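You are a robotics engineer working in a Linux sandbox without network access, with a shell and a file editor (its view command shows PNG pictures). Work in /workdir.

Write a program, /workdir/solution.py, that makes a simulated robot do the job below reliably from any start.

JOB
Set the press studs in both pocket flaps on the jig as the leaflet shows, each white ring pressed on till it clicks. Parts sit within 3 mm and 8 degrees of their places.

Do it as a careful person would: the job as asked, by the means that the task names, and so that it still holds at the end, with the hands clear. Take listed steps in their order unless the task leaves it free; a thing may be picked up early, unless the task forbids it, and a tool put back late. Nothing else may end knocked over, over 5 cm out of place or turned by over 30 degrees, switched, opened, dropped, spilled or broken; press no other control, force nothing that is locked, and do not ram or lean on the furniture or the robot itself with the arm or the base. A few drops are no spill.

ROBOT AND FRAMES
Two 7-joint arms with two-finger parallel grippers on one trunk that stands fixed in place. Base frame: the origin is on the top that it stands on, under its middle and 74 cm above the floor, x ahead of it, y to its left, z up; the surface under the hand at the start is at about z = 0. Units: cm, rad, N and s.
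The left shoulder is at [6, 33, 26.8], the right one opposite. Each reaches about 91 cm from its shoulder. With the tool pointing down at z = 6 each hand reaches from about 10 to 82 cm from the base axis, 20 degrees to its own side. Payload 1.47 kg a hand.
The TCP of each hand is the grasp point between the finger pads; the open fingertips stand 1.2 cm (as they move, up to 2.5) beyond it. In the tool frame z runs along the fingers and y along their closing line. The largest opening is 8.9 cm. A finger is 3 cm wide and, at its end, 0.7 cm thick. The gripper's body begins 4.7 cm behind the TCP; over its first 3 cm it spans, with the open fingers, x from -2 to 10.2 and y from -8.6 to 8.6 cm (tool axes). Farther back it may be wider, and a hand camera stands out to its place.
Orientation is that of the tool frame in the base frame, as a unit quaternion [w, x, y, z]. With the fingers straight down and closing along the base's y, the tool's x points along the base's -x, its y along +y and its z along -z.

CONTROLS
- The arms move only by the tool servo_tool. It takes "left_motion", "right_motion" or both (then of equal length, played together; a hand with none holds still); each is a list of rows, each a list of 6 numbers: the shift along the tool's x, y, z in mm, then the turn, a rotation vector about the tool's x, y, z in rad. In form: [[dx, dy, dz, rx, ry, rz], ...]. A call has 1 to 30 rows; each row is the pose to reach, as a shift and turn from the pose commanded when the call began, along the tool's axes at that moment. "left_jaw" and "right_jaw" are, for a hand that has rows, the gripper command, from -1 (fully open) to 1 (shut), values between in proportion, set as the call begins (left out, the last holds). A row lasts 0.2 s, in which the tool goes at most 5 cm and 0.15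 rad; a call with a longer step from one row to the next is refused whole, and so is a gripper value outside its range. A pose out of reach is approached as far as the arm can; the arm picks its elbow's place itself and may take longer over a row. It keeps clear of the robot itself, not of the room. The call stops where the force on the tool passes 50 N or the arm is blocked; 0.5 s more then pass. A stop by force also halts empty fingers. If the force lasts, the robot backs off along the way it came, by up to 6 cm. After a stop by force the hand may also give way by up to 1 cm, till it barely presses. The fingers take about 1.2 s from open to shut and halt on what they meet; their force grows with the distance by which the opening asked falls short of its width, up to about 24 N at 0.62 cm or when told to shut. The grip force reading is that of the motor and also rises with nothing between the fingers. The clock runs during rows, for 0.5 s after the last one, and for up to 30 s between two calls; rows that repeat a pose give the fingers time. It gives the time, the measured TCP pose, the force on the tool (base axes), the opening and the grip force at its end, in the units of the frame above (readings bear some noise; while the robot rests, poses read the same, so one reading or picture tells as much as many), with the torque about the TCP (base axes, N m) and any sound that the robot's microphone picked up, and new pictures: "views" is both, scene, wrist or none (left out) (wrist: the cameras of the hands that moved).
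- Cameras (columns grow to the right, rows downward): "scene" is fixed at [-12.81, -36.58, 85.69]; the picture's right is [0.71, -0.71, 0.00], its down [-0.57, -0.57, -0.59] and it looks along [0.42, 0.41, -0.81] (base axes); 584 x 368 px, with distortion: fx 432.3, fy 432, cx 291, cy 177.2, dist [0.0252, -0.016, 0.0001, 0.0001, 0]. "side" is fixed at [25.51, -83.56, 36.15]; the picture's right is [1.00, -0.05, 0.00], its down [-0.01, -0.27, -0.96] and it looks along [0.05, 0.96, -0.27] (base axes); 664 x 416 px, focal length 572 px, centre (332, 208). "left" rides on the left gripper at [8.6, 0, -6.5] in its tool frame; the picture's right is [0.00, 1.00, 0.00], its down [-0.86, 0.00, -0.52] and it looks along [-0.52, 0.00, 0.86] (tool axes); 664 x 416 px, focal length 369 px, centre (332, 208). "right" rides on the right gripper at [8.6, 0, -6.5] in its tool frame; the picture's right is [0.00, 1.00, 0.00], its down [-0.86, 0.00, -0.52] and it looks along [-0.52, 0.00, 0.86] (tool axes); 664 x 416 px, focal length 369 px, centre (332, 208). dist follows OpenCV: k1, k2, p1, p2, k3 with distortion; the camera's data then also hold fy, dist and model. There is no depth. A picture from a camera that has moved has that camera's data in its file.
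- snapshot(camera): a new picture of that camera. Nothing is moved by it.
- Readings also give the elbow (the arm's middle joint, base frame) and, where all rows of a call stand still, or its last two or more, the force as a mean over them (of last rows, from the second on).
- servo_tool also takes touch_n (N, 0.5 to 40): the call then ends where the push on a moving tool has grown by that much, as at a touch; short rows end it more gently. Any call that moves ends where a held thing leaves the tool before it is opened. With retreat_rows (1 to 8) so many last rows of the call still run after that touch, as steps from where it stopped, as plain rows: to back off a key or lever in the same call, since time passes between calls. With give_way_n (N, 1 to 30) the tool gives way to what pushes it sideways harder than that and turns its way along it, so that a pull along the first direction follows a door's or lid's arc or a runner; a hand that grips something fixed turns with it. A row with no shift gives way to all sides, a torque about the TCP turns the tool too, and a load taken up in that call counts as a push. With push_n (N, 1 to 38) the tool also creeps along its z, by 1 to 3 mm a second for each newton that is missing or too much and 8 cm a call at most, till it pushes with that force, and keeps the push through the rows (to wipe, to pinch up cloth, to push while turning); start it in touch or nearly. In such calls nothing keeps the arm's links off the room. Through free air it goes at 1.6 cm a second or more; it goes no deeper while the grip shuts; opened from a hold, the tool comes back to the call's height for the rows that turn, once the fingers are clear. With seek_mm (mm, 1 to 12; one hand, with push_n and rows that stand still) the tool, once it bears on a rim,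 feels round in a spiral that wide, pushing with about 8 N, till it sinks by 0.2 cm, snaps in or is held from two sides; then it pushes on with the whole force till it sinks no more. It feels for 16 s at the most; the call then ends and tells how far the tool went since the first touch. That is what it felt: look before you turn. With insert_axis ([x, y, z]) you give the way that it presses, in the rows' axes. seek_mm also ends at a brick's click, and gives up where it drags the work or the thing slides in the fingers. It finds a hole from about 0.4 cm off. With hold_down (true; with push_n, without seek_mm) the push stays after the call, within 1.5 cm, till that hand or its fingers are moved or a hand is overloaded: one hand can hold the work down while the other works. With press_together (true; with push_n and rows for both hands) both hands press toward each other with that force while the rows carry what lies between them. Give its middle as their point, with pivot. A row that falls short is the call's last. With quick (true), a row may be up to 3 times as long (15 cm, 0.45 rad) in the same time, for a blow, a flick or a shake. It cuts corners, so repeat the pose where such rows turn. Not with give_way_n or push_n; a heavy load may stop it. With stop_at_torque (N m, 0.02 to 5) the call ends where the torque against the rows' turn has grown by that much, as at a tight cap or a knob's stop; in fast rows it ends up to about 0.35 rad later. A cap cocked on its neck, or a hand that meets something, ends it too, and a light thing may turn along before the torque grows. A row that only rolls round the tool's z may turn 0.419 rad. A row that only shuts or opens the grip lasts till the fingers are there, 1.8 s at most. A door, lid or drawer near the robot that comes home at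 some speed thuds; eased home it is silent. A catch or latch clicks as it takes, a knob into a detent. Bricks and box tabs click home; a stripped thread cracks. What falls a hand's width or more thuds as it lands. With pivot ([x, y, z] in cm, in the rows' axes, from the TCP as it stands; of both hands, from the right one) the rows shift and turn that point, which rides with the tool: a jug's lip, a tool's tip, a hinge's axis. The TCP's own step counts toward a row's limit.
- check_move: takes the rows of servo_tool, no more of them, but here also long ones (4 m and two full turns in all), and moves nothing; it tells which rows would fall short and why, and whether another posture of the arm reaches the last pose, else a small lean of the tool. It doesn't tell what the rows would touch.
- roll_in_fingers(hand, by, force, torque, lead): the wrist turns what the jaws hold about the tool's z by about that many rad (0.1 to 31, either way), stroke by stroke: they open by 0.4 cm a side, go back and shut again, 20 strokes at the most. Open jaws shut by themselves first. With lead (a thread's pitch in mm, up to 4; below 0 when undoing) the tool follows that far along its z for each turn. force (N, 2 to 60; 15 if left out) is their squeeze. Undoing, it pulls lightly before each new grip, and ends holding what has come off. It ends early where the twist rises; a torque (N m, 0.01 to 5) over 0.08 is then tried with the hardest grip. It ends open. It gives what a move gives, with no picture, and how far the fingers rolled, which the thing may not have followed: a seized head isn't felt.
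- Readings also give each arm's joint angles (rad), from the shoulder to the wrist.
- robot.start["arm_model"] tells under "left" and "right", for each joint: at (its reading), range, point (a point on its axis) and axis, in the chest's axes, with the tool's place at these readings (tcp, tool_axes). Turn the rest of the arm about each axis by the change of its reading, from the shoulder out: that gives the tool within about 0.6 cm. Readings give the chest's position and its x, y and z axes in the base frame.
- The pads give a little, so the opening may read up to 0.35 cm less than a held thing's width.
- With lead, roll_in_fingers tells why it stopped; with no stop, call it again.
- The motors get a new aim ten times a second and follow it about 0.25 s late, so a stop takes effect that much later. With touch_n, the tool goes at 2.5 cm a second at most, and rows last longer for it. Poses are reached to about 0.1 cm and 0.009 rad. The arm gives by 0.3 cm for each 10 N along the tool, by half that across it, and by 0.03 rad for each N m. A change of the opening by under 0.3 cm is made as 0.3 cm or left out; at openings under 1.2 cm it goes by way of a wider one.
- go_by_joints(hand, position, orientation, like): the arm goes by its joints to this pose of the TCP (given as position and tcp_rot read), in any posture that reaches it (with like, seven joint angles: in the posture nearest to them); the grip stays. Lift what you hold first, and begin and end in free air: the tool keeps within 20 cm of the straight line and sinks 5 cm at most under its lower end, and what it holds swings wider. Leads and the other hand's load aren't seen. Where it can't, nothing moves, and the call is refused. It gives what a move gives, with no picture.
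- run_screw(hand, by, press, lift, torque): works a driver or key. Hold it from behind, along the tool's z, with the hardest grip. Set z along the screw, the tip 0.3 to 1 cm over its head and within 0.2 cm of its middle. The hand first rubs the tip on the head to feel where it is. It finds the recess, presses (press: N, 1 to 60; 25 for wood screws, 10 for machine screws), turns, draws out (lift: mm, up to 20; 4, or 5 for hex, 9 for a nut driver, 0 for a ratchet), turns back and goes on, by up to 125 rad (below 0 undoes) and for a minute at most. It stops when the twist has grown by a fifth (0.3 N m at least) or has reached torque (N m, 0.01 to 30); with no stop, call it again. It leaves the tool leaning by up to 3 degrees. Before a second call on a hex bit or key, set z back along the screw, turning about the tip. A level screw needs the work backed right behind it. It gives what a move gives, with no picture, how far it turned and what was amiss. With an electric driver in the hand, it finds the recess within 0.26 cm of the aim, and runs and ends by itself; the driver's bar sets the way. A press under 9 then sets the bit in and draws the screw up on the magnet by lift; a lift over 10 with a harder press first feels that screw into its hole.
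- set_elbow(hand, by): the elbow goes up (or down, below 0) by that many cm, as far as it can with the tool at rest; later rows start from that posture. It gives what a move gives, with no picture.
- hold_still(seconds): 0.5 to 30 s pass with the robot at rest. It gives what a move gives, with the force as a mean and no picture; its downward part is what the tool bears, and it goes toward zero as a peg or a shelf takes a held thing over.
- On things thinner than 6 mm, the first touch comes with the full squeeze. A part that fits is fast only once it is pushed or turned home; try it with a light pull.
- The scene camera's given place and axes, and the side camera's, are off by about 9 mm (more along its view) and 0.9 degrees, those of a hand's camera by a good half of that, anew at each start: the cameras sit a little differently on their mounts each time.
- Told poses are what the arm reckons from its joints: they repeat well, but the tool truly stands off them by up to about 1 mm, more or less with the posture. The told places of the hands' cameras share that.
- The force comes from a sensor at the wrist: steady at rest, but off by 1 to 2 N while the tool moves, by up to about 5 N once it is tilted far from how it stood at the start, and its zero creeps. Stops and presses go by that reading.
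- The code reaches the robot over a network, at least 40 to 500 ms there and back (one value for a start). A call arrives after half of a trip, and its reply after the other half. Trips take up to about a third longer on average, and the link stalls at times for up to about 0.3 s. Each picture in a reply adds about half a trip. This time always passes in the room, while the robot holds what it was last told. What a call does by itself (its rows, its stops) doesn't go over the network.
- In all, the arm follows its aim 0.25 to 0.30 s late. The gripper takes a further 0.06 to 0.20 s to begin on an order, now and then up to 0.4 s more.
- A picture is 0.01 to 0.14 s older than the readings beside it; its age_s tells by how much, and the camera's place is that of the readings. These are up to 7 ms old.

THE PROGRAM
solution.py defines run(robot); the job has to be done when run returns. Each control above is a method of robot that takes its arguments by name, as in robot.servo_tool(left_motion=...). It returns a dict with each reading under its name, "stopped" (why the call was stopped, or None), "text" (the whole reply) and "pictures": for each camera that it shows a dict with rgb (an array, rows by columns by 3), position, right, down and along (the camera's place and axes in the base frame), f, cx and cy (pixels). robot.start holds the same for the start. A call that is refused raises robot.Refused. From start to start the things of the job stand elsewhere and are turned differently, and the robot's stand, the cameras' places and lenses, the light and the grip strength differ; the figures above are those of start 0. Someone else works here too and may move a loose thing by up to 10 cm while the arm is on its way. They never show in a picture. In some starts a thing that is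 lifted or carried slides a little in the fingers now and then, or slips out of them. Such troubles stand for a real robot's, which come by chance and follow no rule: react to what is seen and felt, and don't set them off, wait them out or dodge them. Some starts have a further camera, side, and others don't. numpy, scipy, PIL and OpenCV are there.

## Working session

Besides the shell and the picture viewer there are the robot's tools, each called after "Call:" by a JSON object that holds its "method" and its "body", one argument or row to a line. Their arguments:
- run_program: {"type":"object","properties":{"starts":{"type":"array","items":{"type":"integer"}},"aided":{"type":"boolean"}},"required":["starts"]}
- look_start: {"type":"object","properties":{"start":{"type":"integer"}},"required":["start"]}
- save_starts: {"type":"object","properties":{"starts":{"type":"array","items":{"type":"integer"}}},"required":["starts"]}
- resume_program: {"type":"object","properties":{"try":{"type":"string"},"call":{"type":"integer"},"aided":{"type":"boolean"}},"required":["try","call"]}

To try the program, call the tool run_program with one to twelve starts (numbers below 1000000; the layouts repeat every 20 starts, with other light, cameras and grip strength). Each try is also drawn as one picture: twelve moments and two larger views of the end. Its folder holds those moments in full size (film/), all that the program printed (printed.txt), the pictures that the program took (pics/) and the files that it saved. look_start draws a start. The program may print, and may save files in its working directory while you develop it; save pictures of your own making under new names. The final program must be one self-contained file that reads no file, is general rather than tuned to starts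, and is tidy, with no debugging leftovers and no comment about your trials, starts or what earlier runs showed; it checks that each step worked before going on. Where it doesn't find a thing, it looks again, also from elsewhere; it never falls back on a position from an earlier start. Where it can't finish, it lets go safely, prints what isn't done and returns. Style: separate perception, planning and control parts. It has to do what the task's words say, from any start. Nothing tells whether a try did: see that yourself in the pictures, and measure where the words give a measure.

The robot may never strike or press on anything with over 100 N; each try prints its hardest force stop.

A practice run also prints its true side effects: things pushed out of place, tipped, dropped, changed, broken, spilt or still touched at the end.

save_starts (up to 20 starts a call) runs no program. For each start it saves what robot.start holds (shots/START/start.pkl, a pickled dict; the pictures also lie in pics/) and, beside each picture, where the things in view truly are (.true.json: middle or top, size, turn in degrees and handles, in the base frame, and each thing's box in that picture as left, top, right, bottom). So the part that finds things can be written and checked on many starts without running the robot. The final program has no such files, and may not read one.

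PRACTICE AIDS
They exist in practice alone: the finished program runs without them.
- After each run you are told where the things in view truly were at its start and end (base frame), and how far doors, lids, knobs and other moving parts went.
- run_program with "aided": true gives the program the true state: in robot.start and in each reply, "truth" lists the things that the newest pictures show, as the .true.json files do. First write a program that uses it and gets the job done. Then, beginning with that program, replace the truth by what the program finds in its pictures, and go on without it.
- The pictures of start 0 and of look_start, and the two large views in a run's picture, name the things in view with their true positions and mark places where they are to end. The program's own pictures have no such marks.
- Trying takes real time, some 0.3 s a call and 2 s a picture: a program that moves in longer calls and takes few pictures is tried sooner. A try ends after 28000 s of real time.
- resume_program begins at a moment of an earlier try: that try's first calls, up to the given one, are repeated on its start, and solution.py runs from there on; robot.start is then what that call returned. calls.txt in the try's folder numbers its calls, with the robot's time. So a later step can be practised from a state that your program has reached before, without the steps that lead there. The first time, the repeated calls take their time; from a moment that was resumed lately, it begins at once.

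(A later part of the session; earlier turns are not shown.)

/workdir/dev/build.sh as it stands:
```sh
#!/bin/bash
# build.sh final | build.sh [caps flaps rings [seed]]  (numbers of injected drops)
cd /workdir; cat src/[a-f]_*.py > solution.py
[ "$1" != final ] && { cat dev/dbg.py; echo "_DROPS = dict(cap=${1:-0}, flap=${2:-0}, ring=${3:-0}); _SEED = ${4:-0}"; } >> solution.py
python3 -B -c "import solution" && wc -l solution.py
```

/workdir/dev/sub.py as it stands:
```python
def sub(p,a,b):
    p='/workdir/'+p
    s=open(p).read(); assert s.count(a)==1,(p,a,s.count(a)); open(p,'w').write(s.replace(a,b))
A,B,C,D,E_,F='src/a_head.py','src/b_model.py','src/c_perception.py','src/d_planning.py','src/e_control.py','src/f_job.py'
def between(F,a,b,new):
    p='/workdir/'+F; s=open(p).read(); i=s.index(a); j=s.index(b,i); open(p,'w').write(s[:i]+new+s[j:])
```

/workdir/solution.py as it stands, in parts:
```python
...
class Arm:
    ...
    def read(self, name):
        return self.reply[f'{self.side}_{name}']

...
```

```bash
cd /workdir; cat src/f_job.py
```

```text
# ======================================================================================================
# The job
# ======================================================================================================

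MOST_IDLE_ROUNDS = 10
MOST_REGRASPS = 5
TOUCH, BUMP, SNAG = 3.0, 5.0, 10.0
SPOT_HEIGHT = {'cap': 1.15, 'ring': 1.3, 'flap': 2.4}
LOOK_OPENING = {'cap': 1.6, 'ring': 3.0, 'flap': 7.2}
LOOK_HEIGHT = {'cap': 8.0, 'ring': 7.5, 'flap': 11.0}
SEAT_TOLERANCE = {'cap': (0.2, 0.3, 0.17), 'ring': (0.25, 0.12, 0.1), 'flap': (0.3, 0.35, 0.07)}
SEAT_SUPPORT = {'cap': 0.55, 'ring': 0.55, 'flap': 0.4}
SEAT_SLACK = {'cap': (0.2, 0.2, 0.1, 0.1, 0.1, 0), 'ring': (0.2, 0.2, 0.3, 0.1, 0.1, 0),
              'flap': (0.2, 0.2, 0.3, 0.05, 0.05, 0.05)}
HELD_SLACK = {'cap': (0.05, 0.05, 0.4, 0, 0.03, 0), 'ring': (0.1, 0.05, 0.4, 0, 0.05, 0),
              'flap': (0.1, 0.5, 0.3, 0.1, 0.03, 0.03)}


class Slot:
    """A place on the jig that is to take a cap, a flap or a ring."""

    def __init__(self, kind, x, y):
        self.kind, self.row = kind, x
        self.done, self.hard_presses = False, 0
        self.local = make_pose((x - FLAP_HOLES * (kind == 'flap'), y, SEAT_HEIGHT[kind]))
        side = '' if kind == 'flap' else ' left' if y > 0 else ' right'
        self.name = f"the {'far' if x == max(DIE_ROWS) else 'near'}{side} {kind}"


class Job:
    def __init__(self, robot):
        self.arms = {side: Arm(robot, side) for side in SIDES}
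        self.arm = self.arms['right']
        self.jig = None
        self.caps = [Slot('cap', *die) for die in DIES]
        self.flaps = [Slot('flap', x, 0) for x in sorted(DIE_ROWS)]
        self.rings = [Slot('ring', *die) for die in DIES]
        self.slots = self.caps + self.flaps + self.rings
        self.loose = []
        self.jig_views = []
        self.vain_spots, self.vain_poses = [], []
        self.held, self.grasp = None, None

    # --- The course of the job ---

    def do(self):
        """Looks at the jig and works on its first empty slot, round after round while that brings progress."""
        most_done, idle_rounds = 0, 0
        while idle_rounds < MOST_IDLE_ROUNDS:
            try:
                self.free_hand()
                self.inspect_jig()
                empty = [slot for slot in self.slots if not slot.done]
                if not empty:
                    return
                self.work_on(empty[0])
            except Setback as setback:
                print(f'Trying again: {setback}')
            done = sum(slot.done for slot in self.slots)
            most_done, idle_rounds = max(done, most_done), 0 if done > most_done else idle_rounds + 1

    def work_on(self, slot):
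        if slot.kind != 'ring' and self.under_flap(slot):
            self.clear_jig()
        elif slot.kind == 'ring' and self.ring_on_prong(slot):
            self.press_with_fingertips(slot)
        else:
            self.fetch(slot.kind)
            {'cap': self.seat_cap, 'flap': self.lay_flap, 'ring': self.set_ring}[slot.kind](slot)

    def withdraw(self):
        """Empties the hand, where it is if there is no better place, and lifts it clear."""
        with suppress(Setback):
            self.free_hand()
        with suppress(Setback):
            if self.held is not None:
                self.arm.feel(shifted(self.arm.aim, (0, 0, -self.arm.aim[2, 3])), TOUCH, 0.3)
                self.let_go()
            self.arm.rise(SURVEY_HEIGHT)

    # --- Getting about ---

    def seat(self, slot):
        return self.jig @ slot.local

    def seated(self, *kinds):
        return [Body(slot.kind, self.seat(slot)) for slot in self.slots if slot.done and slot.kind in kinds]

    def others(self, thing):
        """The loose things that were last spotted, but for this one."""
        same = nearest([other for other in self.loose if other.kind == thing.kind], thing.position, 4)
        return [other for other in self.loose if other is not same]

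    def site(self, without=None):
        return Site(self.jig, (self.loose if without is None else self.others(without)) + self.seated(*SPOTTERS))

    def travel(self, goal, opening=None):
        """Goes to a pose at a safe height. A wide turn is made over the jig, where there is room for it."""
        arm = self.arm
        arm.rise(CARRY_HEIGHT)
        rolls = [tool_roll(arm.side, tool) for tool in (arm.aim, goal)]
        if self.jig is not None and abs(rolls[1] - rolls[0]) > 1:
            path = arc_path(arm.side, arm.aim, goal, rolls[0])
            site, points = self.site(), gripper_points(arm.opening)
            if any(site.clearance(apply(path(share), points)) < 0.8 for share in np.linspace(0.1, 0.9, 17)):
                hub = np.r_[self.jig[:2, 3], max(arm.aim[2, 3], goal[2, 3]) + 2]
                for roll in np.clip(rolls, -EASY_ROLL, EASY_ROLL):
                    arm.move(tool_pose(hub, yaw_for_roll(arm.side, hub, roll)))
        arm.move(goal, opening)

    def straighten_at(self, goal):
        """Goes to a pose high over the jig, and there back into the upright posture if the arm has left it."""
        arm = self.arm
        arm.rise(CARRY_HEIGHT)
        if arm.reaches(goal):
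            self.travel(goal, LOOK_OPENING['cap'])
        if arm.twisted or distance(arm.aim[:3, 3], goal[:3, 3]) > 1:
            arm.rise(goal[2, 3])
            arm.move_by_joints(goal)

    def use(self, side):
        """Makes that arm the working one, with the other out of its way."""
        if side == self.arm.side:
            return
        self.travel(view_pose(self.arm.side, self.jig[:3, 3], SIDES[self.arm.side], 0, 22))
        self.arm.move_by_joints(park_pose(self.arm.side))
        self.arm = self.arms[side]
        self.arm.move_by_joints(view_pose(side, self.jig[:3, 3], SIDES[side], 0, 22))
        self.view_jig()

    # --- Looking at the jig ---

    @property
    def jig_known(self):
        return any(arm.calibrated for arm in self.arms.values())

    def find_jig(self):
        """The jig's rough pose from the first station that shows it clearly, or else from the best one."""
        self.arms['left'].move_by_joints(park_pose('left'))
        self.arm.move_by_joints(survey_pose('right', BENCH_STATIONS[0], 0))
        best, best_view = Body('jig', None, support=0.45), None
        for *place, yaw in BENCH_STATIONS:
            station = survey_pose(self.arm.side, place, yaw)
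            if best.support < 0.68 and self.arm.reaches(station):
                self.travel(station, LOOK_OPENING['cap'])
                view = self.arm.look()
                jig = spot_jig(view)
                if jig.support > best.support:
                    best, best_view = jig, view
        if best_view is None:
            raise Setback('the jig was not found')
        return refind('jig', best.pose, [best_view], JIG_SLACK).pose

    def fit_jig(self, views, from_afar):
        """The jig as the views show it. The second arm's camera is first lined up with the jig as it is known."""
        mount = None if self.arm.calibrated else self.arm.mount
        held_still = self.jig_known and not self.arm.calibrated
        bodies = [Body('jig', self.jig)] + self.seated('flap')
        if from_afar:
            bodies = bodies if held_still else [Body(body.kind, body.pose, JIG_SLACK) for body in bodies]
            fit(bodies, views, (40, 32, 24, 16, 10), mount)
        bodies = [Body(body.kind, body.pose, JIG_SLACK) for body in bodies]
        fit(bodies, views, (7, 4, 3, 2), mount)
        return bodies[0]

    def view_jig(self):
        """Takes views of the jig and updates its pose. An arm's first views also calibrate its camera."""
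        arm = self.arm
        if self.jig is None:
            self.jig = self.find_jig()
        for plan in [INSPECTION_VIEWS] * arm.calibrated + [CALIBRATION_VIEWS]:
            tools = [view_pose(arm.side, self.jig[:3, 3], yaw_of(self.jig) + SIDES[arm.side] * turn, beyond, height)
                     for turn, beyond, height in plan]
            if effort(arm.side, tools[-1], arm.aim) < effort(arm.side, tools[0], arm.aim):
                tools.reverse()
            self.straighten_at(tools[0])
            views = []
            for tool in tools:
                self.travel(tool, LOOK_OPENING['cap'])
                views.append(arm.look())
            jig = self.fit_jig(views, plan is CALIBRATION_VIEWS)
            if jig.support > (0.55 if arm.calibrated else 0.65):
                self.jig, arm.calibrated = jig.pose, True
                return views
        if not arm.calibrated:
            arm.mount[:] = 0
        if not self.jig_known:
            self.jig = None
        raise Setback('the jig was not seen clearly')

    def sits(self, slot, views):
        seat = self.seat(slot)
        thing = refind(slot.kind, seat, views, SEAT_SLACK[slot.kind])
        miss = pose_step(seat, thing.pose)
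        sizes = np.hypot(*miss[:2]), abs(miss[2]), np.linalg.norm(miss[3:])
        seen = thing.support > SEAT_SUPPORT[slot.kind] and has_colour(thing, views)
        return seen and np.less(sizes, SEAT_TOLERANCE[slot.kind]).all()

    def prong(self, ring_slot, views):
        """The prong that stands through the flap there, or None."""
        cap = self.caps[self.rings.index(ring_slot)]
        prong = refind('prong', self.seat(cap), views, (0.15, 0.15, 0, 0, 0, 0), 5)
        return prong if prong.support > 0.5 and distance(prong.position, self.seat(cap)[:3, 3]) < 0.3 else None

    def inspect_jig(self):
        """Updates which slots are filled. A ring counts if it clicked, or sits fully down after two hard presses."""
        views = self.view_jig()
        for ring in self.rings:
            ring.done = ring.done or (ring.hard_presses >= 2 and self.sits(ring, views))
        for flap in self.flaps:
            studs = [(cap, ring) for cap, ring in zip(self.caps, self.rings) if cap.row == flap.row]
            flap.done = self.sits(flap, views) and (
                flap.done or all(ring.done or self.prong(ring, views) for _, ring in studs))
            for cap, ring in studs:
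                cap.done = ring.done or flap.done or self.sits(cap, views)
        self.jig_views = views

    def under_flap(self, slot):
        """Whether a flap lies over any part of a cap's or a flap's place."""
        patch = (circle(CAP_RADIUS, 0) if slot.kind == 'cap'
                 else box(np.linspace(-1, 1, 7) * FLAP_HALF_WIDTH, np.linspace(-1, 1, 15) * FLAP_HALF_LENGTH, (0,)))
        points = apply(self.seat(slot), patch)
        return any((view.sample(view.channels['red'], view.project(points)) > FLAP_RED).mean() > 0.06
                   for view in self.jig_views)

    def ring_on_prong(self, slot):
        seat = self.seat(slot)
        ring = refind('ring', shifted(seat, (0, 0, 0.2)), self.jig_views, SEAT_SLACK['ring'], 8)
        miss = pose_step(seat, ring.pose)
        return ring.support > 0.7 and np.hypot(*miss[:2]) < 0.2 and miss[2] < 0.6 and tilt_of(ring.pose) < 0.25

    # --- Finding and taking loose things ---

    def screened(self, view, kind, z=None):
        """The view without the seated things of a kind; for a stud at a height, without what may hide it there."""
        bodies = self.seated(kind)
        if z is not None and kind != 'flap':
            bodies = [body for body in bodies if z < body.position[2] + 0.6]
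            bodies += ([Body('jig', self.jig)] + self.seated('flap')) * int(z < DIE_TOP - 0.1)
        return view.hiding([solid for body in bodies for solid in body.solids], 3 if kind == 'flap' else 0)

    def is_seated(self, thing):
        return any(np.linalg.norm(thing.position - other.position) < 0.7 for other in self.seated(thing.kind))

    def spot_loose(self, view):
        """The loose things in a view, each at the height of what it seems to lie on."""
        site, things = Site(self.jig, self.seated('flap', 'ring')), []
        for kind, spotter in SPOTTERS.items():
            for thing in spotter(self.screened(view, kind), SPOT_HEIGHT[kind]):
                pixel, grounds = view.project(thing.position), np.arange(4.7, -0.05, -0.1)
                points = np.array([view.at_height(pixel, z) for z in grounds + thing.underside])
                lying = points[np.argmax(grounds < site.height(points) + 0.05)]
                if kind != 'flap' or lying[2] > thing.position[2]:
                    thing.pose[:3, 3] = lying
                if site.may_hold(thing.position):
                    things.append(thing)
        return things

    def search(self, kind):
        """Yields loose things of a kind from one station after the other, the nearest to the jig first."""
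        for x, y, yaw in JIG_STATIONS:
            station = survey_pose(self.arm.side, apply(self.jig, (x, y, 0)), yaw)
            if self.arm.reaches(station):
                self.travel(station, LOOK_OPENING['cap'])
                self.loose = self.spot_loose(self.arm.look())
                yield from sorted((thing for thing in self.loose if thing.kind == kind), key=lambda thing: (
                    distance(thing.position, self.jig[:3, 3]) + 100 * overreach(self.arm.side, thing.position)))

    def look_closely(self, rough):
        """Measures a spotted thing from two directions, or from four if it is tilted or unclear; or None."""
        arm, kind, place = self.arm, rough.kind, rough.position
        views, spots, thing = [], [], None
        while len(views) < 4 and (thing is None or thing.support < 0.75 or not is_level(thing)):
            tools = plan_looks(self.site(), arm.side, arm.aim, place, LOOK_HEIGHT[kind], LOOK_OPENING[kind], views)
            tool = next((tool for tool in tools if arm.reaches(tool)), None)
            if tool is None and len(views) < 2:
                raise OutOfReach(f'the camera cannot get near a {kind}')
            if tool is None:
                break
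            self.travel(tool, LOOK_OPENING[kind])
            view = arm.look()
            seen = SPOTTERS[kind](self.screened(view, kind), place[2])
            spots.append(nearest(seen, place, 6 if kind == 'flap' else 2.5) or rough)
            views.append(self.screened(view, kind, place[2]))
            if len(views) > 1:
                thing = measure(spots, views) or measure(spots[-2:], views[-2:]) or thing
        return thing

    def candidates(self, kind):
        """Yields each spotted thing of a kind once; those that could not be gripped before come last."""
        tried = []
        for put_off in (list(self.vain_spots), []):
            for rough in self.search(kind):
                if nearest(tried + put_off, rough.position, 1) is None:
                    tried.append(rough)
                    yield rough

    def fetch(self, kind):
        """Ends with a thing of that kind ready in the hand. One that is held amiss is put down and taken anew."""
        for rough in self.candidates(kind):
            for _ in range(MOST_REGRASPS):
                if not self.take(rough):
                    break
                if is_ready(self.held) and not self.grasp.snatch:
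                    return
                rough = self.put_down()
        raise Setback(f'no {kind} could be taken')

    def clear_jig(self):
        """Takes a flap that lies amiss on the jig back to the rails."""
        for rough in self.search('flap'):
            if distance(rough.position, self.jig[:3, 3]) < 18 and self.take(rough):
                self.put_down()
                return
        raise Setback('a flap could not be lifted off the jig')

    def take(self, rough):
        """Picks a spotted thing up with whichever arm can; tells whether it is in the hand."""
        self.vain_spots.append(rough)
        for side in sides_for(rough.position):
            self.use(side)
            with suppress(OutOfReach):
                thing = self.look_closely(rough)
                return thing is not None and not self.is_seated(thing) and self.take_measured(thing)
        return False

    def untried(self, tool):
        """Whether the fingers have not been at about that pose in vain before."""
        steps = [pose_step(tool, other) for other in self.vain_poses]
        return all(np.linalg.norm(step[:3]) > 0.5 or np.linalg.norm(step[3:]) > 0.25 for step in steps)

    def take_measured(self, thing):
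        arm, site = self.arm, self.site(without=thing)
        grasps = [grasp for grasp in plan_grasps(site, arm.side, arm.aim, thing) if self.untried(grasp.tool)]
        for grasp in grasps:
            if arm.reaches(at_least(grasp.tool, self.above(thing)), grasp.tool):
                return self.pick(thing, grasp)
        if grasps:
            raise OutOfReach(f'the fingers cannot get to a {thing.kind}')
        if thing.kind != 'flap':
            self.drag(thing, site)
        return False

    def drag(self, stud, site):
        """Slides a stud that leaves the fingers no room toward open ground, where it has to be looked for anew."""
        arm = self.arm
        for opening, (start, *track) in plan_drags(site, arm.side, arm.aim, stud):
            if self.untried(start) and arm.reaches(at_least(start, CARRY_HEIGHT), start, *track):
                self.vain_poses.append(start)
                self.travel(at_least(start, CARRY_HEIGHT), opening)
                height = self.lower_to(start, 1.0, 0.4)
                if height < 0.4:
                    for pose in track:
                        arm.feel(shifted(pose, (0, 0, height - 0.1)), SNAG, 0.3)
                raise Setback(f'a {stud.kind} had to be pulled free')

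    def reach_down(self, tool):
        """Lowers the empty fingers to a pose; tells whether they got there."""
        return not self.arm.feel(tool, BUMP, 0.4) or self.arm.pose[2, 3] < tool[2, 3] + 0.2

    @staticmethod
    def above(thing):
        return max(CARRY_HEIGHT, thing.position[2] + 7)

    def pick(self, thing, grasp):
        """Takes a last look, then grips and lifts. Tells whether the thing was still there."""
        arm = self.arm
        self.travel(at_least(grasp.tool, self.above(thing)), grasp.opening)
        view = self.screened(arm.look(), thing.kind, thing.position[2])
        again = refind(thing.kind, thing.pose, [view], (0.1, 0.1, 0.03, 0, 0, 0))
        if again.support < 0.25:
            return False
        tool = shifted(grasp.tool, (again.position - thing.position) * [1, 1, 0])
        self.vain_poses.append(tool)
        if not self.reach_down(tool):
            raise Setback(f'the fingers met something beside the {thing.kind}')
        arm.set_fingers(grasp.squeeze)
        self.held, self.grasp = Body(thing.kind, np.linalg.solve(arm.pose, again.pose)), grasp
        self.held.pose[1, 3] = 0
        if thing.kind != 'flap' and is_ready(self.held):
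            self.held.pose = tool_pose(self.held.position, 0)
        self.loose = self.others(thing)
        self.check_hold()
        self.vain_spots.pop()
        self.vain_poses.clear()
        arm.rise(self.above(thing))
        self.check_hold()
        return True

    def holding(self):
        return self.held is not None and self.grasp.holds(self.arm.opening)

    def check_hold(self):
        if not self.holding():
            raise Setback(f'the {self.held.kind} is not in the fingers')

    def let_go(self):
        self.arm.set_fingers(max(self.grasp.width, self.arm.opening) + 0.9)
        self.held = None
        self.arm.rise(CARRY_HEIGHT)

    def put_down(self):
        """Sets the held thing on a free place, a flap on free rails; returns it as it should lie there."""
        arm, kind, grip = self.arm, self.held.kind, self.held.pose
        if kind == 'flap':
            homes = [self.jig @ make_pose((x, y, 2.42)) for x, y in FLAP_RAILS]
            others = [thing for thing in self.loose if thing.kind == 'flap']
            tools = [tool_for(home, grip) for home in homes if nearest(others, home[:3, 3], 10) is None]
        else:
            tools = plan_set_downs(self.site(), arm.side, arm.aim, self.held, self.grasp.width + 0.9)
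        for tool in tools:
            if arm.reaches(at_least(tool, CARRY_HEIGHT), tool):
                self.travel(at_least(tool, CARRY_HEIGHT))
                arm.move(shifted(tool, (0, 0, 1)))
                arm.feel(tool, TOUCH)
                self.let_go()
                if abs(lean_of(tool)) > 0.4:
                    self.straighten_at(view_pose(arm.side, self.jig[:3, 3], yaw_of(tool), 0, 15))
                thing = Body(kind, level_pose(apply(tool, grip[:3, 3])))
                thing.pose[2, 3] = Site(self.jig).height(thing.position)[0] + thing.underside
                return thing
        raise Setback(f'there is no place to put the {kind} down')

    def free_hand(self):
        if self.holding():
            self.put_down()
        elif self.held is not None:
            self.let_go()

    # --- Putting things in their slots ---

    def carry_over(self, slot, yaw):
        """Brings the held thing over its slot and measures how it now sits in the fingers; returns that view."""
        arm, seat = self.arm, self.seat(slot)
        tool = tool_pose(seat[:3, 3], yaw) @ make_pose(-self.held.pose[:3, 3])
        self.travel(at_least(tool, CARRY_HEIGHT))
        self.check_hold()
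        view = arm.look()
        thing = refind(slot.kind, view.tool @ self.held.pose, [view], HELD_SLACK[slot.kind], 12)
        if thing.support < 0.4:
            raise Setback(f'the {slot.kind} is not seen in the fingers as it was taken')
        self.held.pose = np.linalg.solve(view.tool, thing.pose)
        return view

    def lower_to(self, tool, start, beyond):
        """Lowers from so far above that pose till a touch; returns how high above the pose the tool ends."""
        self.arm.move(shifted(tool, (0, 0, start)))
        self.arm.feel(shifted(tool, (0, 0, -beyond)), TOUCH)
        return self.arm.pose[2, 3] - tool[2, 3]

    def level_tool(self, position):
        """The tool, turned as it is, with the held thing at that position."""
        return tool_pose(position, yaw_of(self.arm.aim)) @ make_pose(-self.held.pose[:3, 3])

    def seat_cap(self, slot):
        seat = self.seat(slot)[:3, 3]
        self.carry_over(slot, easy_yaw(self.arm.side, seat, yaw_of(self.jig)))
        self.lower_to(self.level_tool(seat), 0.8, 0.4)
        self.let_go()

    def lay_flap(self, slot):
        seat = self.seat(slot)
        self.carry_over(slot, yaw_of(tool_for(seat, self.held.pose)))
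        self.lower_to(tool_for(seat, self.held.pose), 1.6, 0.1)
        self.let_go()

    def set_ring(self, slot):
        arm, seat = self.arm, self.seat(slot)[:3, 3]
        yaw = easy_yaw(arm.side, seat, yaw_of(arm.aim))
        for _ in range(3):
            view = self.carry_over(slot, yaw)
            prong = self.prong(slot, [view.hiding(Body('ring', view.tool @ self.held.pose).solids)])
            if prong is None:
                next(flap for flap in self.flaps if flap.row == slot.row).done = False
                raise Setback('the prong is not seen under the ring')
            tool = self.level_tool((*prong.position[:2], seat[2]))
            if self.lower_to(tool, 1.4, 0.2) < 0.6:
                slot.done = arm.press(20, 30)
                self.let_go()
                return
        raise Setback('the ring does not go over the prong')

    def press_with_fingertips(self, slot):
        arm, top = self.arm, self.seat(slot)[:3, 3] + [0, 0, RING_HALF]
        tool = pinch(top, easy_yaw(arm.side, top, yaw_of(arm.aim)), 0, 0, 0, 0)
        self.travel(at_least(tool, CARRY_HEIGHT), 0)
        self.lower_to(tool, 1.2, 0.3)
        slot.done = arm.press(25, 36)
        slot.hard_presses += 1
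        arm.rise(CARRY_HEIGHT)


def run(robot):
    job = Job(robot)
    try:
        job.do()
    finally:
        job.withdraw()
    missing = [slot.name for slot in job.slots if not slot.done]
    print('Not done: ' + ', '.join(missing) if missing else 'All four press studs are set.')
```

```bash
cd /workdir; cat dev/dbg.py; cat dev/ok.py
```

```text
# ---- development tracing ----
import pickle as _pk, traceback as _tb
np.set_printoptions(precision=2, suppress=True, linewidth=200)
_LOG, _TR, _ST = [], [], dict(depth=0, calls=0, clock=0, truth=None, tag='', job=None)
def _t(*a): _TR.append('%3d %5.0f ' % (_ST['calls'], _ST['clock']) + ' ' * _ST['depth'] + ' '.join(map(str, a)))
def _f(x):
    if isinstance(x, Body): return '<%s %s yaw %.0f tilt %.1f sup %.2f>' % (x.kind, x.position, np.degrees(yaw_of(x.pose)), np.degrees(tilt_of(x.pose)), x.support)
    if isinstance(x, Slot): return x.name
    if isinstance(x, Grasp): return '<%s %s open %.1f cost %.1f>' % ('SNATCH' if x.snatch else 'grasp', _f(x.tool), x.opening, x.cost)
    if isinstance(x, View): return 'v%d' % x.index
    if isinstance(x, np.ndarray) and x.shape == (4, 4): return '%s y%.0f l%.0f' % (x[:3, 3], np.degrees(yaw_of(x)), np.degrees(lean_of(x)) if x[2, 2] < 0.5 else 0)
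    if isinstance(x, (list, tuple)): return '[' + ' '.join(_f(e) for e in x[:6]) + ']'
    if isinstance(x, float): return '%.2f' % x
    return str(x)
def _trace(owner, name, quiet=False):
    fn = owner[name] if isinstance(owner, dict) else getattr(owner, name)
    def w(*a, **k):
        args = ' '.join(_f(x) for x in a if not isinstance(x, (Job, Arm, Site)))
        if not quiet: _t(name, args); _ST['depth'] += 1; old = _ST['tag']; _ST['tag'] = name
        try:
            r = fn(*a, **k)
        except Exception as e:
            _t('!!', name, repr(e)); raise
        finally:
            if not quiet: _ST['depth'] -= 1; _ST['tag'] = old
        if quiet: _t(name, args, '->', _f(r))
        elif r is not None: _t(' ->', _f(r))
        if name == 'inspect_jig': _t(' state', ''.join(s.kind[0] if s.done else '-' for s in a[0].slots), 'jig', _f(a[0].jig), 'mount', (a[0].arm.mount * [1, 1, 1, 100, 100, 100]))
        if name in ('carry_over', 'pick') and a[0].held is not None: _t(' grip', a[0].held.position, 'axis', a[0].held.pose[:3, 2])
        return r
    if isinstance(owner, dict): owner[name] = w
    else: setattr(owner, name, w)
for _n in 'work_on withdraw use find_jig inspect_jig look_closely fetch take drag pick put_down carry_over lower_to press_with_fingertips let_go'.split(): _trace(Job, _n)
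_trace(Job, 'spot_loose', True)
_fit0 = fit
def refind(kind, pose, views, slack, reach=6, _r=refind):
    b = _r(kind, pose, views, slack, reach)
    if b.support > 0.25 or _ST['tag'] != 'inspect_jig': _t('refind', _f(views), _f(b), 'step', pose_step(pose, b.pose))
    _LOG[views[-1].index].setdefault('bodies', []).append((b.kind, b.pose, b.support))
    return b
def fit(bodies, views, reaches, mount=None):
    _fit0(bodies, views, reaches, mount)
    if bodies[0].kind == 'jig' and len(views) > 1: _t('fit', _f(views), _f(bodies))
def _look(self, _l=Arm.look):
    v = _l(self); v.index = len(_LOG); r = _ST['snap']
    _LOG.append(dict(picture=dict(r['pictures'][self.side]), tool=v.tool, opening=self.opening, side=self.side, truth=r.get('truth'), tag=_ST['tag'], mount=self.mount, call=_ST['calls']))
    if r.get('truth') and _ST['tag'] in ('carry_over', 'pick'):
        T = [t for t in r['truth'] if t['name'].split()[-1] in ('cap', 'ring', 'flap') and distance(t['centre'], v.tool[:3, 3]) < 2.5]
        _t('truth', [(t['name'].split()[-1], t['centre'], t['tilt'], apply(np.linalg.inv(v.tool), np.array(t['centre']) - [0, 0, .45 * t['name'].endswith('cap')])) for t in T if t['centre'][2] > 4.4 or _ST['tag'] == 'pick'])
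    for t in r.get('truth') or []:
        if t['name'].split()[-1] in ('cap', 'ring', 'flap') and t['tilt'] > 4 and _ST['tag'] in ('look_closely', 'fetch') and (key := (t['name'], *np.round(t['centre']))) not in _ST.setdefault('seen', set()):
            _ST['seen'].add(key); _t('TILTED', t['name'].split()[-1], t['centre'], t['tilt'])
    return v
Arm.look = _look
def _inject(fn, k):
    job = _ST['job']; h = 'left' if 'left_motion' in k else 'right'; rows = k[h + '_motion']
    if job.held is None or len(k) > 1 or len(rows) < 5 or _ST['tag'] not in ('pick', 'carry_over') or not _DROPS.get(job.held.kind): return fn(**k)
    if _ST['rng'].random() > (0.2 if _ST['tag'] == 'pick' else 0.55): return fn(**k)
    i = int(_ST['rng'].integers(2, len(rows) - 1)); P = [make_pose(np.array(r[:3]) / 10, r[3:]) for r in rows]
    if _SEED >= 100:
        over = [j for j in range(2, len(rows) - 1) if 1 < distance(P[j][:3, 3], P[-1][:3, 3]) and np.abs((job.arm.aim @ P[j])[:2, 3] - job.jig[:2, 3]).max() < 8]
        if not over or _ST['tag'] == 'pick': return fn(**k)
        i = int(_ST['rng'].choice(over))
    _DROPS[job.held.kind] -= 1
    fn(**{h + '_motion': rows[:i]}); _ST['calls'] += 1
    rest = [pose_step(P[i - 1], p) * [10, 10, 10, 1, 1, 1] for p in P[i:i + 4]]
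    r = dict(fn(**{h + '_motion': [x.tolist() for x in rest], h + '_jaw': 1 - 2 * (job.grasp.width + 0.7) / FULL_OPENING}))
    r['stopped'] = 'DROP ' + job.held.kind; r[h + '_opening'] = 0.0
    return r
def _init(self, robot, _i=Job.__init__):
    _i(self, robot); _ST['job'] = self; _ST['rng'] = np.random.default_rng(int(abs(robot.start['pictures'].get('scene', {'position': [0]})['position'][0]) * 1000) + _SEED)
Job.__init__ = _init
class _Proxy:
    def __init__(s, r): s._r = r; s.start = r.start; s.Refused = r.Refused
    def __getattr__(s, n):
        fn = getattr(s._r, n)
        def w(**k):
            _ST['calls'] += 1
            try: r = _inject(fn, k) if n == 'servo_tool' else fn(**k)
            except s._r.Refused as e:
                _t('REFUSED', n, str(e)[:200]); raise
            if n == 'snapshot': _ST['snap'] = r
            elif n == 'check_move':
                if 'every row' not in r['text']: _t('check:', r['text'][:150].replace('\n', ' '))
            else:
                _ST['clock'] = r['clock']; h = k.get('hand') or ('left' if 'left_motion' in k else 'right')
                _ST.setdefault('joints', []).append((_ST['calls'], h, r[h + '_position'], r[h + '_elbow'], r[h + '_joint angles']))
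                if r['stopped'] or r.get('heard') or 'push_n' in k or n != 'servo_tool' or len(k[h + '_motion']) == 1:
                    _t(n, h, r[h + '_position'], 'F', r[h + '_contact_force'], 'w', r[h + '_opening'], r[h + '_grasp_force'], 'el', r[h + '_elbow'], np.round(r[h + '_joint angles'], 1) if n != 'servo_tool' else '', str(r['stopped'])[:110], r.get('heard') or '')
            return r
        return w
_run0 = run
def run(robot):
    try: _run0(_Proxy(robot))
    except Exception: _t(_tb.format_exc()); raise
    finally:
        open('trace.txt', 'w').write('\n'.join(_TR) + '\n'); _pk.dump(dict(views=_LOG, joints=_ST.get('joints')), open('log.pkl', 'wb'))
# summary of runs: python3 dev/ok.py PREFIX
import sys,glob,re,collections
for d in sorted(glob.glob('/workdir/runs/%s*'%sys.argv[1]),key=lambda d:(d.split('/')[-1][:3],int(d.split('start')[-1].split('_')[0]))):
    try: T=open(d+'/trace.txt').read().splitlines()
    except: continue
    ev=[]
    for l in T:
        w=l.split()
        if len(w)>3 and w[2]=='!!' and w[3] in('work_on','inspect_jig'): ev.append(w[0]+':'+re.sub(r"stopped in row \d+ \(\w+ hand\): ",'',l.split('Setback(')[-1])[1:30].rstrip("')"))
        if 'TILTED' in l: ev.append(' '.join(w[:1]+w[3:]))
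        if 'REFUSED' in l or 'Traceback' in l: ev.append(l[:80])
    c=collections.Counter(l.split()[2] for l in T if len(l.split())>2)
    print(d.split('/')[-1],T[-1].split()[:2],'work',c['work_on'],'look',c['look_closely'],'pick',c['pick'],'put',c['put_down'],'joint',c['go_by_joints'],'tip',c['press_with_fingertips'],*ev,sep=' ')
```

```bash
cd /workdir; sed -i "s/'work_on withdraw use/'work_on clear_jig withdraw use/" dev/dbg.py; dev/build.sh 2 1 2 107
```

```text
1673 solution.py
```

Call:
{"method": "run_program", "body": {
  "starts": [148,149],
  "aided": true
}}

```text
start 148: the program ran to its end; ended at 1145 s after 629 calls; force stops 0; side effects: none; picture: runs/042_start148/film.png
truly, at the start (base frame, cm): sewn pocket flap middle [37.2, 9.5, 2.4], turned -87.0 degrees; sewn pocket flap middle [37.2, -28.5, 2.4], turned -93.0 degrees; stud cap middle [24.2, 10.3, 1.6], turned -81.0 degrees; stud cap middle [13.3, 14.8, 0.5], turned 174.0 degrees; stud cap middle [40.0, -0.7, 1.6], turned 66.0 degrees; stud cap middle [28.2, -20.8, 1.6], turned -39.0 degrees; stud ring middle [20.7, -25.0, 1.9], turned -90.0 degrees; stud ring middle [20.7, -31.0, 1.9], turned -90.0 degrees; stud ring middle [26.7, -25.0, 1.9], turned -90.0 degrees; stud ring middle [26.7, -31.0, 1.9], turned -90.0 degrees; press stud leaflet middle [59.0, -9.8, 13.3], turned -91.0 degrees; press stud board middle [31.2, -9.5, 1.2], turned -90.0 degrees; stud jig middle [26.2, -9.5, 2.5], turned -90.0 degrees
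truly, at the end (base frame, cm): sewn pocket flap middle [30.6, -9.6, 3.8], turned -91.0 degrees; sewn pocket flap middle [22.2, -9.5, 3.8], turned -89.0 degrees; stud cap middle [29.4, -12.8, 4.0], turned -55.0 degrees; stud cap middle [21.0, -12.7, 4.0], turned -148.0 degrees; stud cap middle [29.4, -6.4, 4.0], turned 138.0 degrees; stud cap middle [21.0, -6.3, 4.0], turned 139.0 degrees; stud ring middle [29.4, -12.8, 4.3], turned -93.0 degrees; stud ring middle [21.0, -6.3, 4.3], turned -93.0 degrees; stud ring middle [29.4, -6.4, 4.3], turned -93.0 degrees; stud ring middle [21.0, -12.7, 4.3], turned 55.0 degrees; stud jig middle [26.2, -9.5, 2.5], turned -90.0 degrees; press stud board middle [31.2, -9.5, 1.2], turned -90.0 degrees; press stud leaflet middle [59.0, -9.8, 13.3], turned -91.0 degrees
Trying again: DROP cap
Trying again: DROP cap
Trying again: DROP flap
Trying again: DROP ring
Trying again: DROP ring
All four press studs are set.

start 149: the program ran to its end; ended at 890 s after 559 calls; force stops 0; side effects: none; picture: runs/042_start149/film.png
truly, at the start (base frame, cm): sewn pocket flap middle [42.2, 9.5, 2.4], turned -87.0 degrees; sewn pocket flap middle [42.2, -28.5, 2.4], turned -93.0 degrees; stud cap middle [19.2, 16.7, 1.0], turned 154.0 degrees; stud cap middle [16.5, -15.0, 0.7], turned 130.0 degrees; stud cap middle [44.5, -2.3, 1.6], turned 98.0 degrees; stud cap middle [46.0, -17.8, 1.6], turned 83.0 degrees; stud ring middle [25.7, -25.0, 1.9], turned -90.0 degrees; stud ring middle [25.7, -31.0, 1.9], turned -90.0 degrees; stud ring middle [31.7, -25.0, 1.9], turned -90.0 degrees; stud ring middle [31.7, -31.0, 1.9], turned -90.0 degrees; press stud leaflet middle [63.6, -8.2, 13.3], turned -90.0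 degrees; press stud board middle [36.2, -9.5, 1.2], turned -90.0 degrees; stud jig middle [31.2, -9.5, 2.5], turned -90.0 degrees
truly, at the end (base frame, cm): sewn pocket flap middle [35.5, -9.5, 3.8], turned -90.0 degrees; sewn pocket flap middle [27.1, -9.6, 3.8], turned -91.0 degrees; stud cap middle [26.0, -6.3, 4.0], turned 45.0 degrees; stud cap middle [34.4, -12.7, 4.0], turned 160.0 degrees; stud cap middle [34.4, -6.3, 4.0], turned 157.0 degrees; stud cap middle [25.9, -12.7, 4.0], turned 163.0 degrees; stud ring middle [34.4, -12.7, 4.3], turned -93.0 degrees; stud ring middle [25.9, -12.7, 4.3], turned 26.0 degrees; stud ring middle [34.4, -6.3, 4.3], turned -91.0 degrees; stud ring middle [26.0, -6.3, 4.3], turned -82.0 degrees; stud jig middle [31.2, -9.5, 2.5], turned -90.0 degrees; press stud board middle [36.2, -9.5, 1.2], turned -90.0 degrees; press stud leaflet middle [63.6, -8.2, 13.3], turned -90.0 degrees
Trying again: DROP cap
Trying again: DROP ring
Trying again: DROP ring
Trying again: stopped in row 11 (right hand): the held thing left the tool; the commanded pose is now the measured one
All four press studs are set.
```

```bash
cd /workdir; for r in runs/042_*; do echo $r $(grep -c snap $r/trace.txt); done; python3 dev/ok.py 042; dev/build.sh 0 2 0 111
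```

```text
runs/042_start148 4
runs/042_start149 4
042_start148 ['628', '1141'] work 16 look 22 pick 20 put 5 joint 17 tip 0 21 cap [13.3, 14.8, 0.5] 131 48:DROP cap 85:DROP cap 274:DROP flap 286 flap [24.7, -11.0, 4.2] 8 376:DROP ring 427:DROP ring 436 ring [29.9, -18.8, 1.9] 53 550 ring [38.8, -15.3, 1.3] 180 572 ring [39.2, -8.3, 1.9] 90
042_start149 ['558', '886'] work 14 look 19 pick 19 put 6 joint 9 tip 0 21 cap [19.2, 16.7, 1.0] 35 131:DROP cap 330:DROP ring 395:DROP ring 404 ring [24.9, -17.8, 2.7] 180 433 ring [27.6, -22.0, 1.3] 180 446:the held thing left the tool; 455 ring [38.7, -30.7, 1.3] 180 478 ring [38.1, -29.5, 1.3] 180 500 ring [37.0, -31.3, 1.9] 90
1673 solution.py
```

Call:
{"method": "run_program", "body": {
  "starts": [151,152,153,154,155,156],
  "aided": true
}}

```text
start 151: the program ran to its end; ended at 635 s after 428 calls; force stops 0; side effects: none; picture: runs/043_start151/film.png
truly, at the start (base frame, cm): sewn pocket flap middle [37.2, 9.5, 2.4], turned -87.0 degrees; sewn pocket flap middle [37.2, -28.5, 2.4], turned -93.0 degrees; stud cap middle [17.9, 2.4, 1.6], turned 131.0 degrees; stud cap middle [24.4, 17.3, 1.6], turned -85.0 degrees; stud cap middle [46.1, 0.0, 1.6], turned 120.0 degrees; stud cap middle [45.7, -12.0, 1.6], turned -176.0 degrees; stud ring middle [20.7, -25.0, 1.9], turned -90.0 degrees; stud ring middle [20.7, -31.0, 1.9], turned -90.0 degrees; stud ring middle [26.7, -25.0, 1.9], turned -90.0 degrees; stud ring middle [26.7, -31.0, 1.9], turned -90.0 degrees; press stud leaflet middle [59.3, -5.9, 13.3], turned -88.0 degrees; press stud board middle [31.2, -9.5, 1.2], turned -90.0 degrees; stud jig middle [26.2, -9.5, 2.5], turned -90.0 degrees
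truly, at the end (base frame, cm): sewn pocket flap middle [30.5, -9.5, 3.8], turned -90.0 degrees; sewn pocket flap middle [22.2, -9.6, 3.8], turned -91.0 degrees; stud cap middle [21.1, -6.3, 4.0], turned 167.0 degrees; stud cap middle [21.0, -12.8, 4.0], turned -45.0 degrees; stud cap middle [29.4, -12.7, 4.0], turned 149.0 degrees; stud cap middle [29.4, -6.3, 4.0], turned -132.0 degrees; stud ring middle [21.1, -6.3, 4.3], turned -92.0 degrees; stud ring middle [21.0, -12.8, 4.3], turned -92.0 degrees; stud ring middle [29.4, -6.3, 4.3], turned -92.0 degrees; stud ring middle [29.4, -12.7, 4.3], turned -88.0 degrees; stud jig middle [26.2, -9.5, 2.5], turned -90.0 degrees; press stud board middle [31.2, -9.5, 1.2], turned -90.0 degrees; press stud leaflet middle [59.3, -5.9, 13.3], turned -88.0 degrees
Trying again: the cap is not in the fingers
Trying again: DROP flap
Trying again: DROP flap
All four press studs are set.

start 152: the program ran to its end; ended at 581 s after 346 calls; force stops 0; side effects: none; picture: runs/043_start152/film.png
truly, at the start (base frame, cm): sewn pocket flap middle [42.2, 19.5, 2.4], turned -87.0 degrees; sewn pocket flap middle [42.2, -18.5, 2.4], turned -93.0 degrees; stud cap middle [17.0, 1.0, 0.7], turned -26.0 degrees; stud cap middle [21.5, 13.5, 1.6], turned 137.0 degrees; stud cap middle [48.4, 9.9, 1.6], turned 89.0 degrees; stud cap middle [44.6, 1.2, 1.6], turned -95.0 degrees; stud ring middle [25.7, -15.0, 1.9], turned -90.0 degrees; stud ring middle [25.7, -21.0, 1.9], turned -90.0 degrees; stud ring middle [31.7, -15.0, 1.9], turned -90.0 degrees; stud ring middle [31.7, -21.0, 1.9], turned -90.0 degrees; stud jig middle [31.2, 0.5, 2.5], turned -90.0 degrees; press stud board middle [36.2,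 0.5, 1.2], turned -90.0 degrees; press stud leaflet middle [64.8, 0.9, 13.3], turned -91.0 degrees
truly, at the end (base frame, cm): sewn pocket flap middle [35.6, 0.5, 3.8], turned -90.0 degrees; sewn pocket flap middle [27.1, 0.4, 3.8], turned -90.0 degrees; stud cap middle [26.0, 3.7, 4.0], turned 43.0 degrees; stud cap middle [25.9, -2.7, 4.0], turned 167.0 degrees; stud cap middle [34.4, -2.6, 4.0], turned 127.0 degrees; stud cap middle [34.5, 3.8, 4.0], turned -38.0 degrees; stud ring middle [34.4, -2.6, 4.3], turned -94.0 degrees; stud ring middle [25.9, -2.7, 4.3], turned -94.0 degrees; stud ring middle [34.5, 3.8, 4.3], turned -93.0 degrees; stud ring middle [26.0, 3.7, 4.3], turned -71.0 degrees; stud jig middle [31.2, 0.5, 2.5], turned -90.0 degrees; press stud board middle [36.2, 0.5, 1.2], turned -90.0 degrees; press stud leaflet middle [64.8, 0.9, 13.3], turned -91.0 degrees
Trying again: DROP flap
All four press studs are set.

start 153: the program ran to its end; ended at 484 s after 300 calls; force stops 0; side effects: none; picture: runs/043_start153/film.png
truly, at the start (base frame, cm): sewn pocket flap middle [42.2, 24.5, 2.4], turned -87.0 degrees; sewn pocket flap middle [42.2, -13.5, 2.4], turned -93.0 degrees; stud cap middle [18.6, -1.0, 0.7], turned -102.0 degrees; stud cap middle [24.0, 24.2, 1.6], turned -132.0 degrees; stud cap middle [36.2, 22.9, 1.6], turned 121.0 degrees; stud cap middle [45.4, 10.5, 1.6], turned 8.0 degrees; stud ring middle [25.7, -10.0, 1.9], turned -90.0 degrees; stud ring middle [25.7, -16.0, 1.9], turned -90.0 degrees; stud ring middle [31.7, -10.0, 1.9], turned -90.0 degrees; stud ring middle [31.7, -16.0, 1.9], turned -90.0 degrees; stud jig middle [31.2, 5.5, 2.5], turned -90.0 degrees; press stud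 board middle [36.2, 5.5, 1.2], turned -90.0 degrees; press stud leaflet middle [64.2, 3.9, 13.3], turned -92.0 degrees
truly, at the end (base frame, cm): sewn pocket flap middle [27.3, 5.6, 3.8], turned -90.0 degrees; sewn pocket flap middle [35.7, 5.6, 3.8], turned -90.0 degrees; stud cap middle [26.0, 8.7, 4.0], turned 61.0 degrees; stud cap middle [26.1, 2.3, 4.0], turned -19.0 degrees; stud cap middle [34.4, 2.4, 4.0], turned -162.0 degrees; stud cap middle [34.4, 8.8, 4.0], turned 78.0 degrees; stud ring middle [34.4, 2.4, 4.3], turned -90.0 degrees; stud ring middle [26.1, 2.3, 4.3], turned -88.0 degrees; stud ring middle [34.4, 8.8, 4.3], turned -109.0 degrees; stud ring middle [26.0, 8.7, 4.3], turned -87.0 degrees; stud jig middle [31.2, 5.5, 2.5], turned -90.0 degrees; press stud board middle [36.2, 5.5, 1.2], turned -90.0 degrees; press stud leaflet middle [64.2, 3.9, 13.3], turned -92.0 degrees
All four press studs are set.

start 154: the program ran to its end; ended at 704 s after 410 calls; force stops 0; side effects: none; picture: runs/043_start154/film.png
truly, at the start (base frame, cm): sewn pocket flap middle [37.2, 14.5, 2.4], turned -87.0 degrees; sewn pocket flap middle [37.2, -23.5, 2.4], turned -93.0 degrees; stud cap middle [24.6, 24.4, 1.6], turned -171.0 degrees; stud cap middle [12.8, -2.8, 0.7], turned 101.0 degrees; stud cap middle [29.4, 11.1, 1.6], turned 109.0 degrees; stud cap middle [40.2, 0.6, 1.6], turned -132.0 degrees; stud ring middle [20.7, -20.0, 1.9], turned -90.0 degrees; stud ring middle [20.7, -26.0, 1.9], turned -90.0 degrees; stud ring middle [26.7, -20.0, 1.9], turned -90.0 degrees; stud ring middle [26.7, -26.0, 1.9], turned -90.0 degrees; press stud leaflet middle [59.0, -5.6, 13.3], turned -89.0 degrees; stud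 jig middle [26.2, -4.5, 2.5], turned -90.0 degrees; press stud board middle [31.2, -4.5, 1.2], turned -90.0 degrees
truly, at the end (base frame, cm): sewn pocket flap middle [22.2, -4.6, 3.8], turned -90.0 degrees; sewn pocket flap middle [30.7, -4.5, 3.8], turned -90.0 degrees; stud cap middle [21.0, -1.4, 4.0], turned -122.0 degrees; stud cap middle [21.0, -7.8, 4.0], turned -99.0 degrees; stud cap middle [29.5, -7.7, 4.0], turned 141.0 degrees; stud cap middle [29.5, -1.3, 4.0], turned -71.0 degrees; stud ring middle [21.0, -1.4, 4.3], turned -93.0 degrees; stud ring middle [21.0, -7.8, 4.3], turned -87.0 degrees; stud ring middle [29.5, -1.3, 4.3], turned -88.0 degrees; stud ring middle [29.5, -7.7, 4.3], turned -90.0 degrees; stud jig middle [26.2, -4.5, 2.5], turned -90.0 degrees; press stud board middle [31.2, -4.5, 1.2], turned -90.0 degrees; press stud leaflet middle [59.0, -5.6, 13.3], turned -89.0 degrees
Trying again: DROP flap
Trying again: DROP flap
All four press studs are set.

start 155: the program ran to its end; ended at 631 s after 364 calls; force stops 0; side effects: none; picture: runs/043_start155/film.png
truly, at the start (base frame, cm): sewn pocket flap middle [42.2, 24.5, 2.4], turned -87.0 degrees; sewn pocket flap middle [42.2, -13.5, 2.4], turned -93.0 degrees; stud cap middle [30.4, 33.8, 1.6], turned 77.0 degrees; stud cap middle [25.8, 31.0, 1.6], turned -117.0 degrees; stud cap middle [49.4, 13.2, 1.6], turned -98.0 degrees; stud cap middle [49.6, 20.4, 1.6], turned -149.0 degrees; stud ring middle [25.7, -10.0, 1.9], turned -90.0 degrees; stud ring middle [25.7, -16.0, 1.9], turned -90.0 degrees; stud ring middle [31.7, -10.0, 1.9], turned -90.0 degrees; stud ring middle [31.7, -16.0, 1.9], turned -90.0 degrees; press stud leaflet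 middle [64.2, 4.1, 13.3], turned -91.0 degrees; press stud board middle [36.2, 5.5, 1.2], turned -90.0 degrees; stud jig middle [31.2, 5.5, 2.5], turned -90.0 degrees
truly, at the end (base frame, cm): sewn pocket flap middle [35.6, 5.6, 3.8], turned -89.0 degrees; sewn pocket flap middle [27.2, 5.4, 3.8], turned -91.0 degrees; stud cap middle [26.0, 8.7, 4.0], turned -169.0 degrees; stud cap middle [26.0, 2.2, 4.0], turned -45.0 degrees; stud cap middle [34.4, 8.7, 4.0], turned -39.0 degrees; stud cap middle [34.5, 2.3, 4.0], turned -90.0 degrees; stud ring middle [34.5, 2.3, 4.3], turned -87.0 degrees; stud ring middle [26.0, 2.2, 4.3], turned -94.0 degrees; stud ring middle [34.4, 8.7, 4.3], turned -93.0 degrees; stud ring middle [26.0, 8.7, 4.3], turned -92.0 degrees; stud jig middle [31.2, 5.5, 2.5], turned -90.0 degrees; press stud board middle [36.2, 5.5, 1.2], turned -90.0 degrees; press stud leaflet middle [64.2, 4.1, 13.3], turned -91.0 degrees
Trying again: DROP flap
All four press studs are set.

start 156: the program ran to its end; ended at 653 s after 338 calls; force stops 0; side effects: none; picture: runs/043_start156/film.png
truly, at the start (base frame, cm): sewn pocket flap middle [42.2, 4.5, 2.4], turned -87.0 degrees; sewn pocket flap middle [42.2, -33.5, 2.4], turned -93.0 degrees; stud cap middle [18.1, 6.3, 0.7], turned 149.0 degrees; stud cap middle [19.1, -22.8, 0.7], turned -34.0 degrees; stud cap middle [51.4, 2.2, 1.6], turned -163.0 degrees; stud cap middle [45.2, -11.2, 1.6], turned 83.0 degrees; stud ring middle [25.7, -30.0, 1.9], turned -90.0 degrees; stud ring middle [25.7, -36.0, 1.9], turned -90.0 degrees; stud ring middle [31.7, -30.0, 1.9], turned -90.0 degrees; stud ring middle [31.7, -36.0, 1.9], turned -90.0 degrees; stud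 jig middle [31.2, -14.5, 2.5], turned -90.0 degrees; press stud board middle [36.2, -14.5, 1.2], turned -90.0 degrees; press stud leaflet middle [64.6, -15.6, 13.3], turned -89.0 degrees
truly, at the end (base frame, cm): sewn pocket flap middle [35.6, -14.4, 3.8], turned -90.0 degrees; sewn pocket flap middle [27.2, -14.5, 3.8], turned -90.0 degrees; stud cap middle [26.1, -17.7, 4.0], turned -96.0 degrees; stud cap middle [26.0, -11.3, 4.0], turned 144.0 degrees; stud cap middle [34.4, -17.7, 4.0], turned 166.0 degrees; stud cap middle [34.4, -11.2, 4.0], turned 145.0 degrees; stud ring middle [34.4, -17.7, 4.3], turned -86.0 degrees; stud ring middle [26.1, -17.7, 4.3], turned -108.0 degrees; stud ring middle [34.4, -11.2, 4.3], turned -93.0 degrees; stud ring middle [26.0, -11.3, 4.3], turned -95.0 degrees; stud jig middle [31.2, -14.5, 2.5], turned -90.0 degrees; press stud board middle [36.2, -14.5, 1.2], turned -90.0 degrees; press stud leaflet middle [64.6, -15.6, 13.3], turned -89.0 degrees
Trying again: stopped in row 6 (right hand): the held thing left the tool; the commanded pose is now the measured one
All four press studs are set.
```

```bash
cd /workdir; for r in runs/043_*; do echo -n "$r $(grep -c snap $r/trace.txt); "; done; echo; python3 dev/ok.py 043 | cut -c1-260; cp -r src bak/src_0630
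cd dev; python3 - <<'E'
from sub import *
sub(F, "            except Setback as setback:\n                print(f'Trying again: {setback}')", "            except (Setback, ValueError, cv2.error) as setback:\n                print(f'Trying again: {setback}')")
E
cd ..; dev/build.sh final; awk 'length>120' solution.py | wc -l; grep -n -i -E "debug|trial|start [0-9]|TODO|open\(|pickle|truth" solution.py; python3 -m pyflakes solution.py 2>&1 | head -5; python3 - <<'E'
import ast,re
s=open('/workdir/solution.py').read(); t=ast.parse(s)
names=set()
for n in ast.walk(t):
    if isinstance(n,(ast.FunctionDef,ast.ClassDef)): names.add(n.name)
    if isinstance(n,ast.Assign):
        for tg in n.targets:
            for e in ast.walk(tg):
                if isinstance(e,ast.Name) and e.id.isupper(): names.add(e.id)
print('unused:',[n for n in names if len(re.findall(r'\b'+n+r'\b',s))<2])
E
```

```text
runs/043_start151 4; runs/043_start152 4; runs/043_start153 4; runs/043_start154 4; runs/043_start155 4; runs/043_start156 4; 
043_start151 ['427', '631'] work 14 look 15 pick 15 put 2 joint 6 tip 0 87:the cap is not in the fingers 166:DROP flap 178 flap [28.0, -13.5, 4.6] 7 215:DROP flap 224 flap [32.3, -18.1, 3.2] 24
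043_start152 ['345', '577'] work 12 look 12 pick 12 put 1 joint 4 tip 0 147:DROP flap 159 flap [30.7, -2.0, 4.3] 10
043_start153 ['299', '480'] work 10 look 10 pick 10 put 0 joint 5 tip 0
043_start154 ['409', '700'] work 14 look 14 pick 14 put 2 joint 9 tip 0 171:DROP flap 184 flap [32.8, -8.1, 4.2] 8 221:DROP flap 234 flap [32.3, -0.4, 4.5] 6
043_start155 ['363', '626'] work 12 look 12 pick 12 put 1 joint 9 tip 0 164:DROP flap 176 flap [29.1, 4.1, 4.1] 7
043_start156 ['337', '648'] work 11 look 11 pick 11 put 0 joint 8 tip 0 58:the held thing left the tool;
1573 solution.py
0
python3.13: No module named pyflakes
unused: []
```

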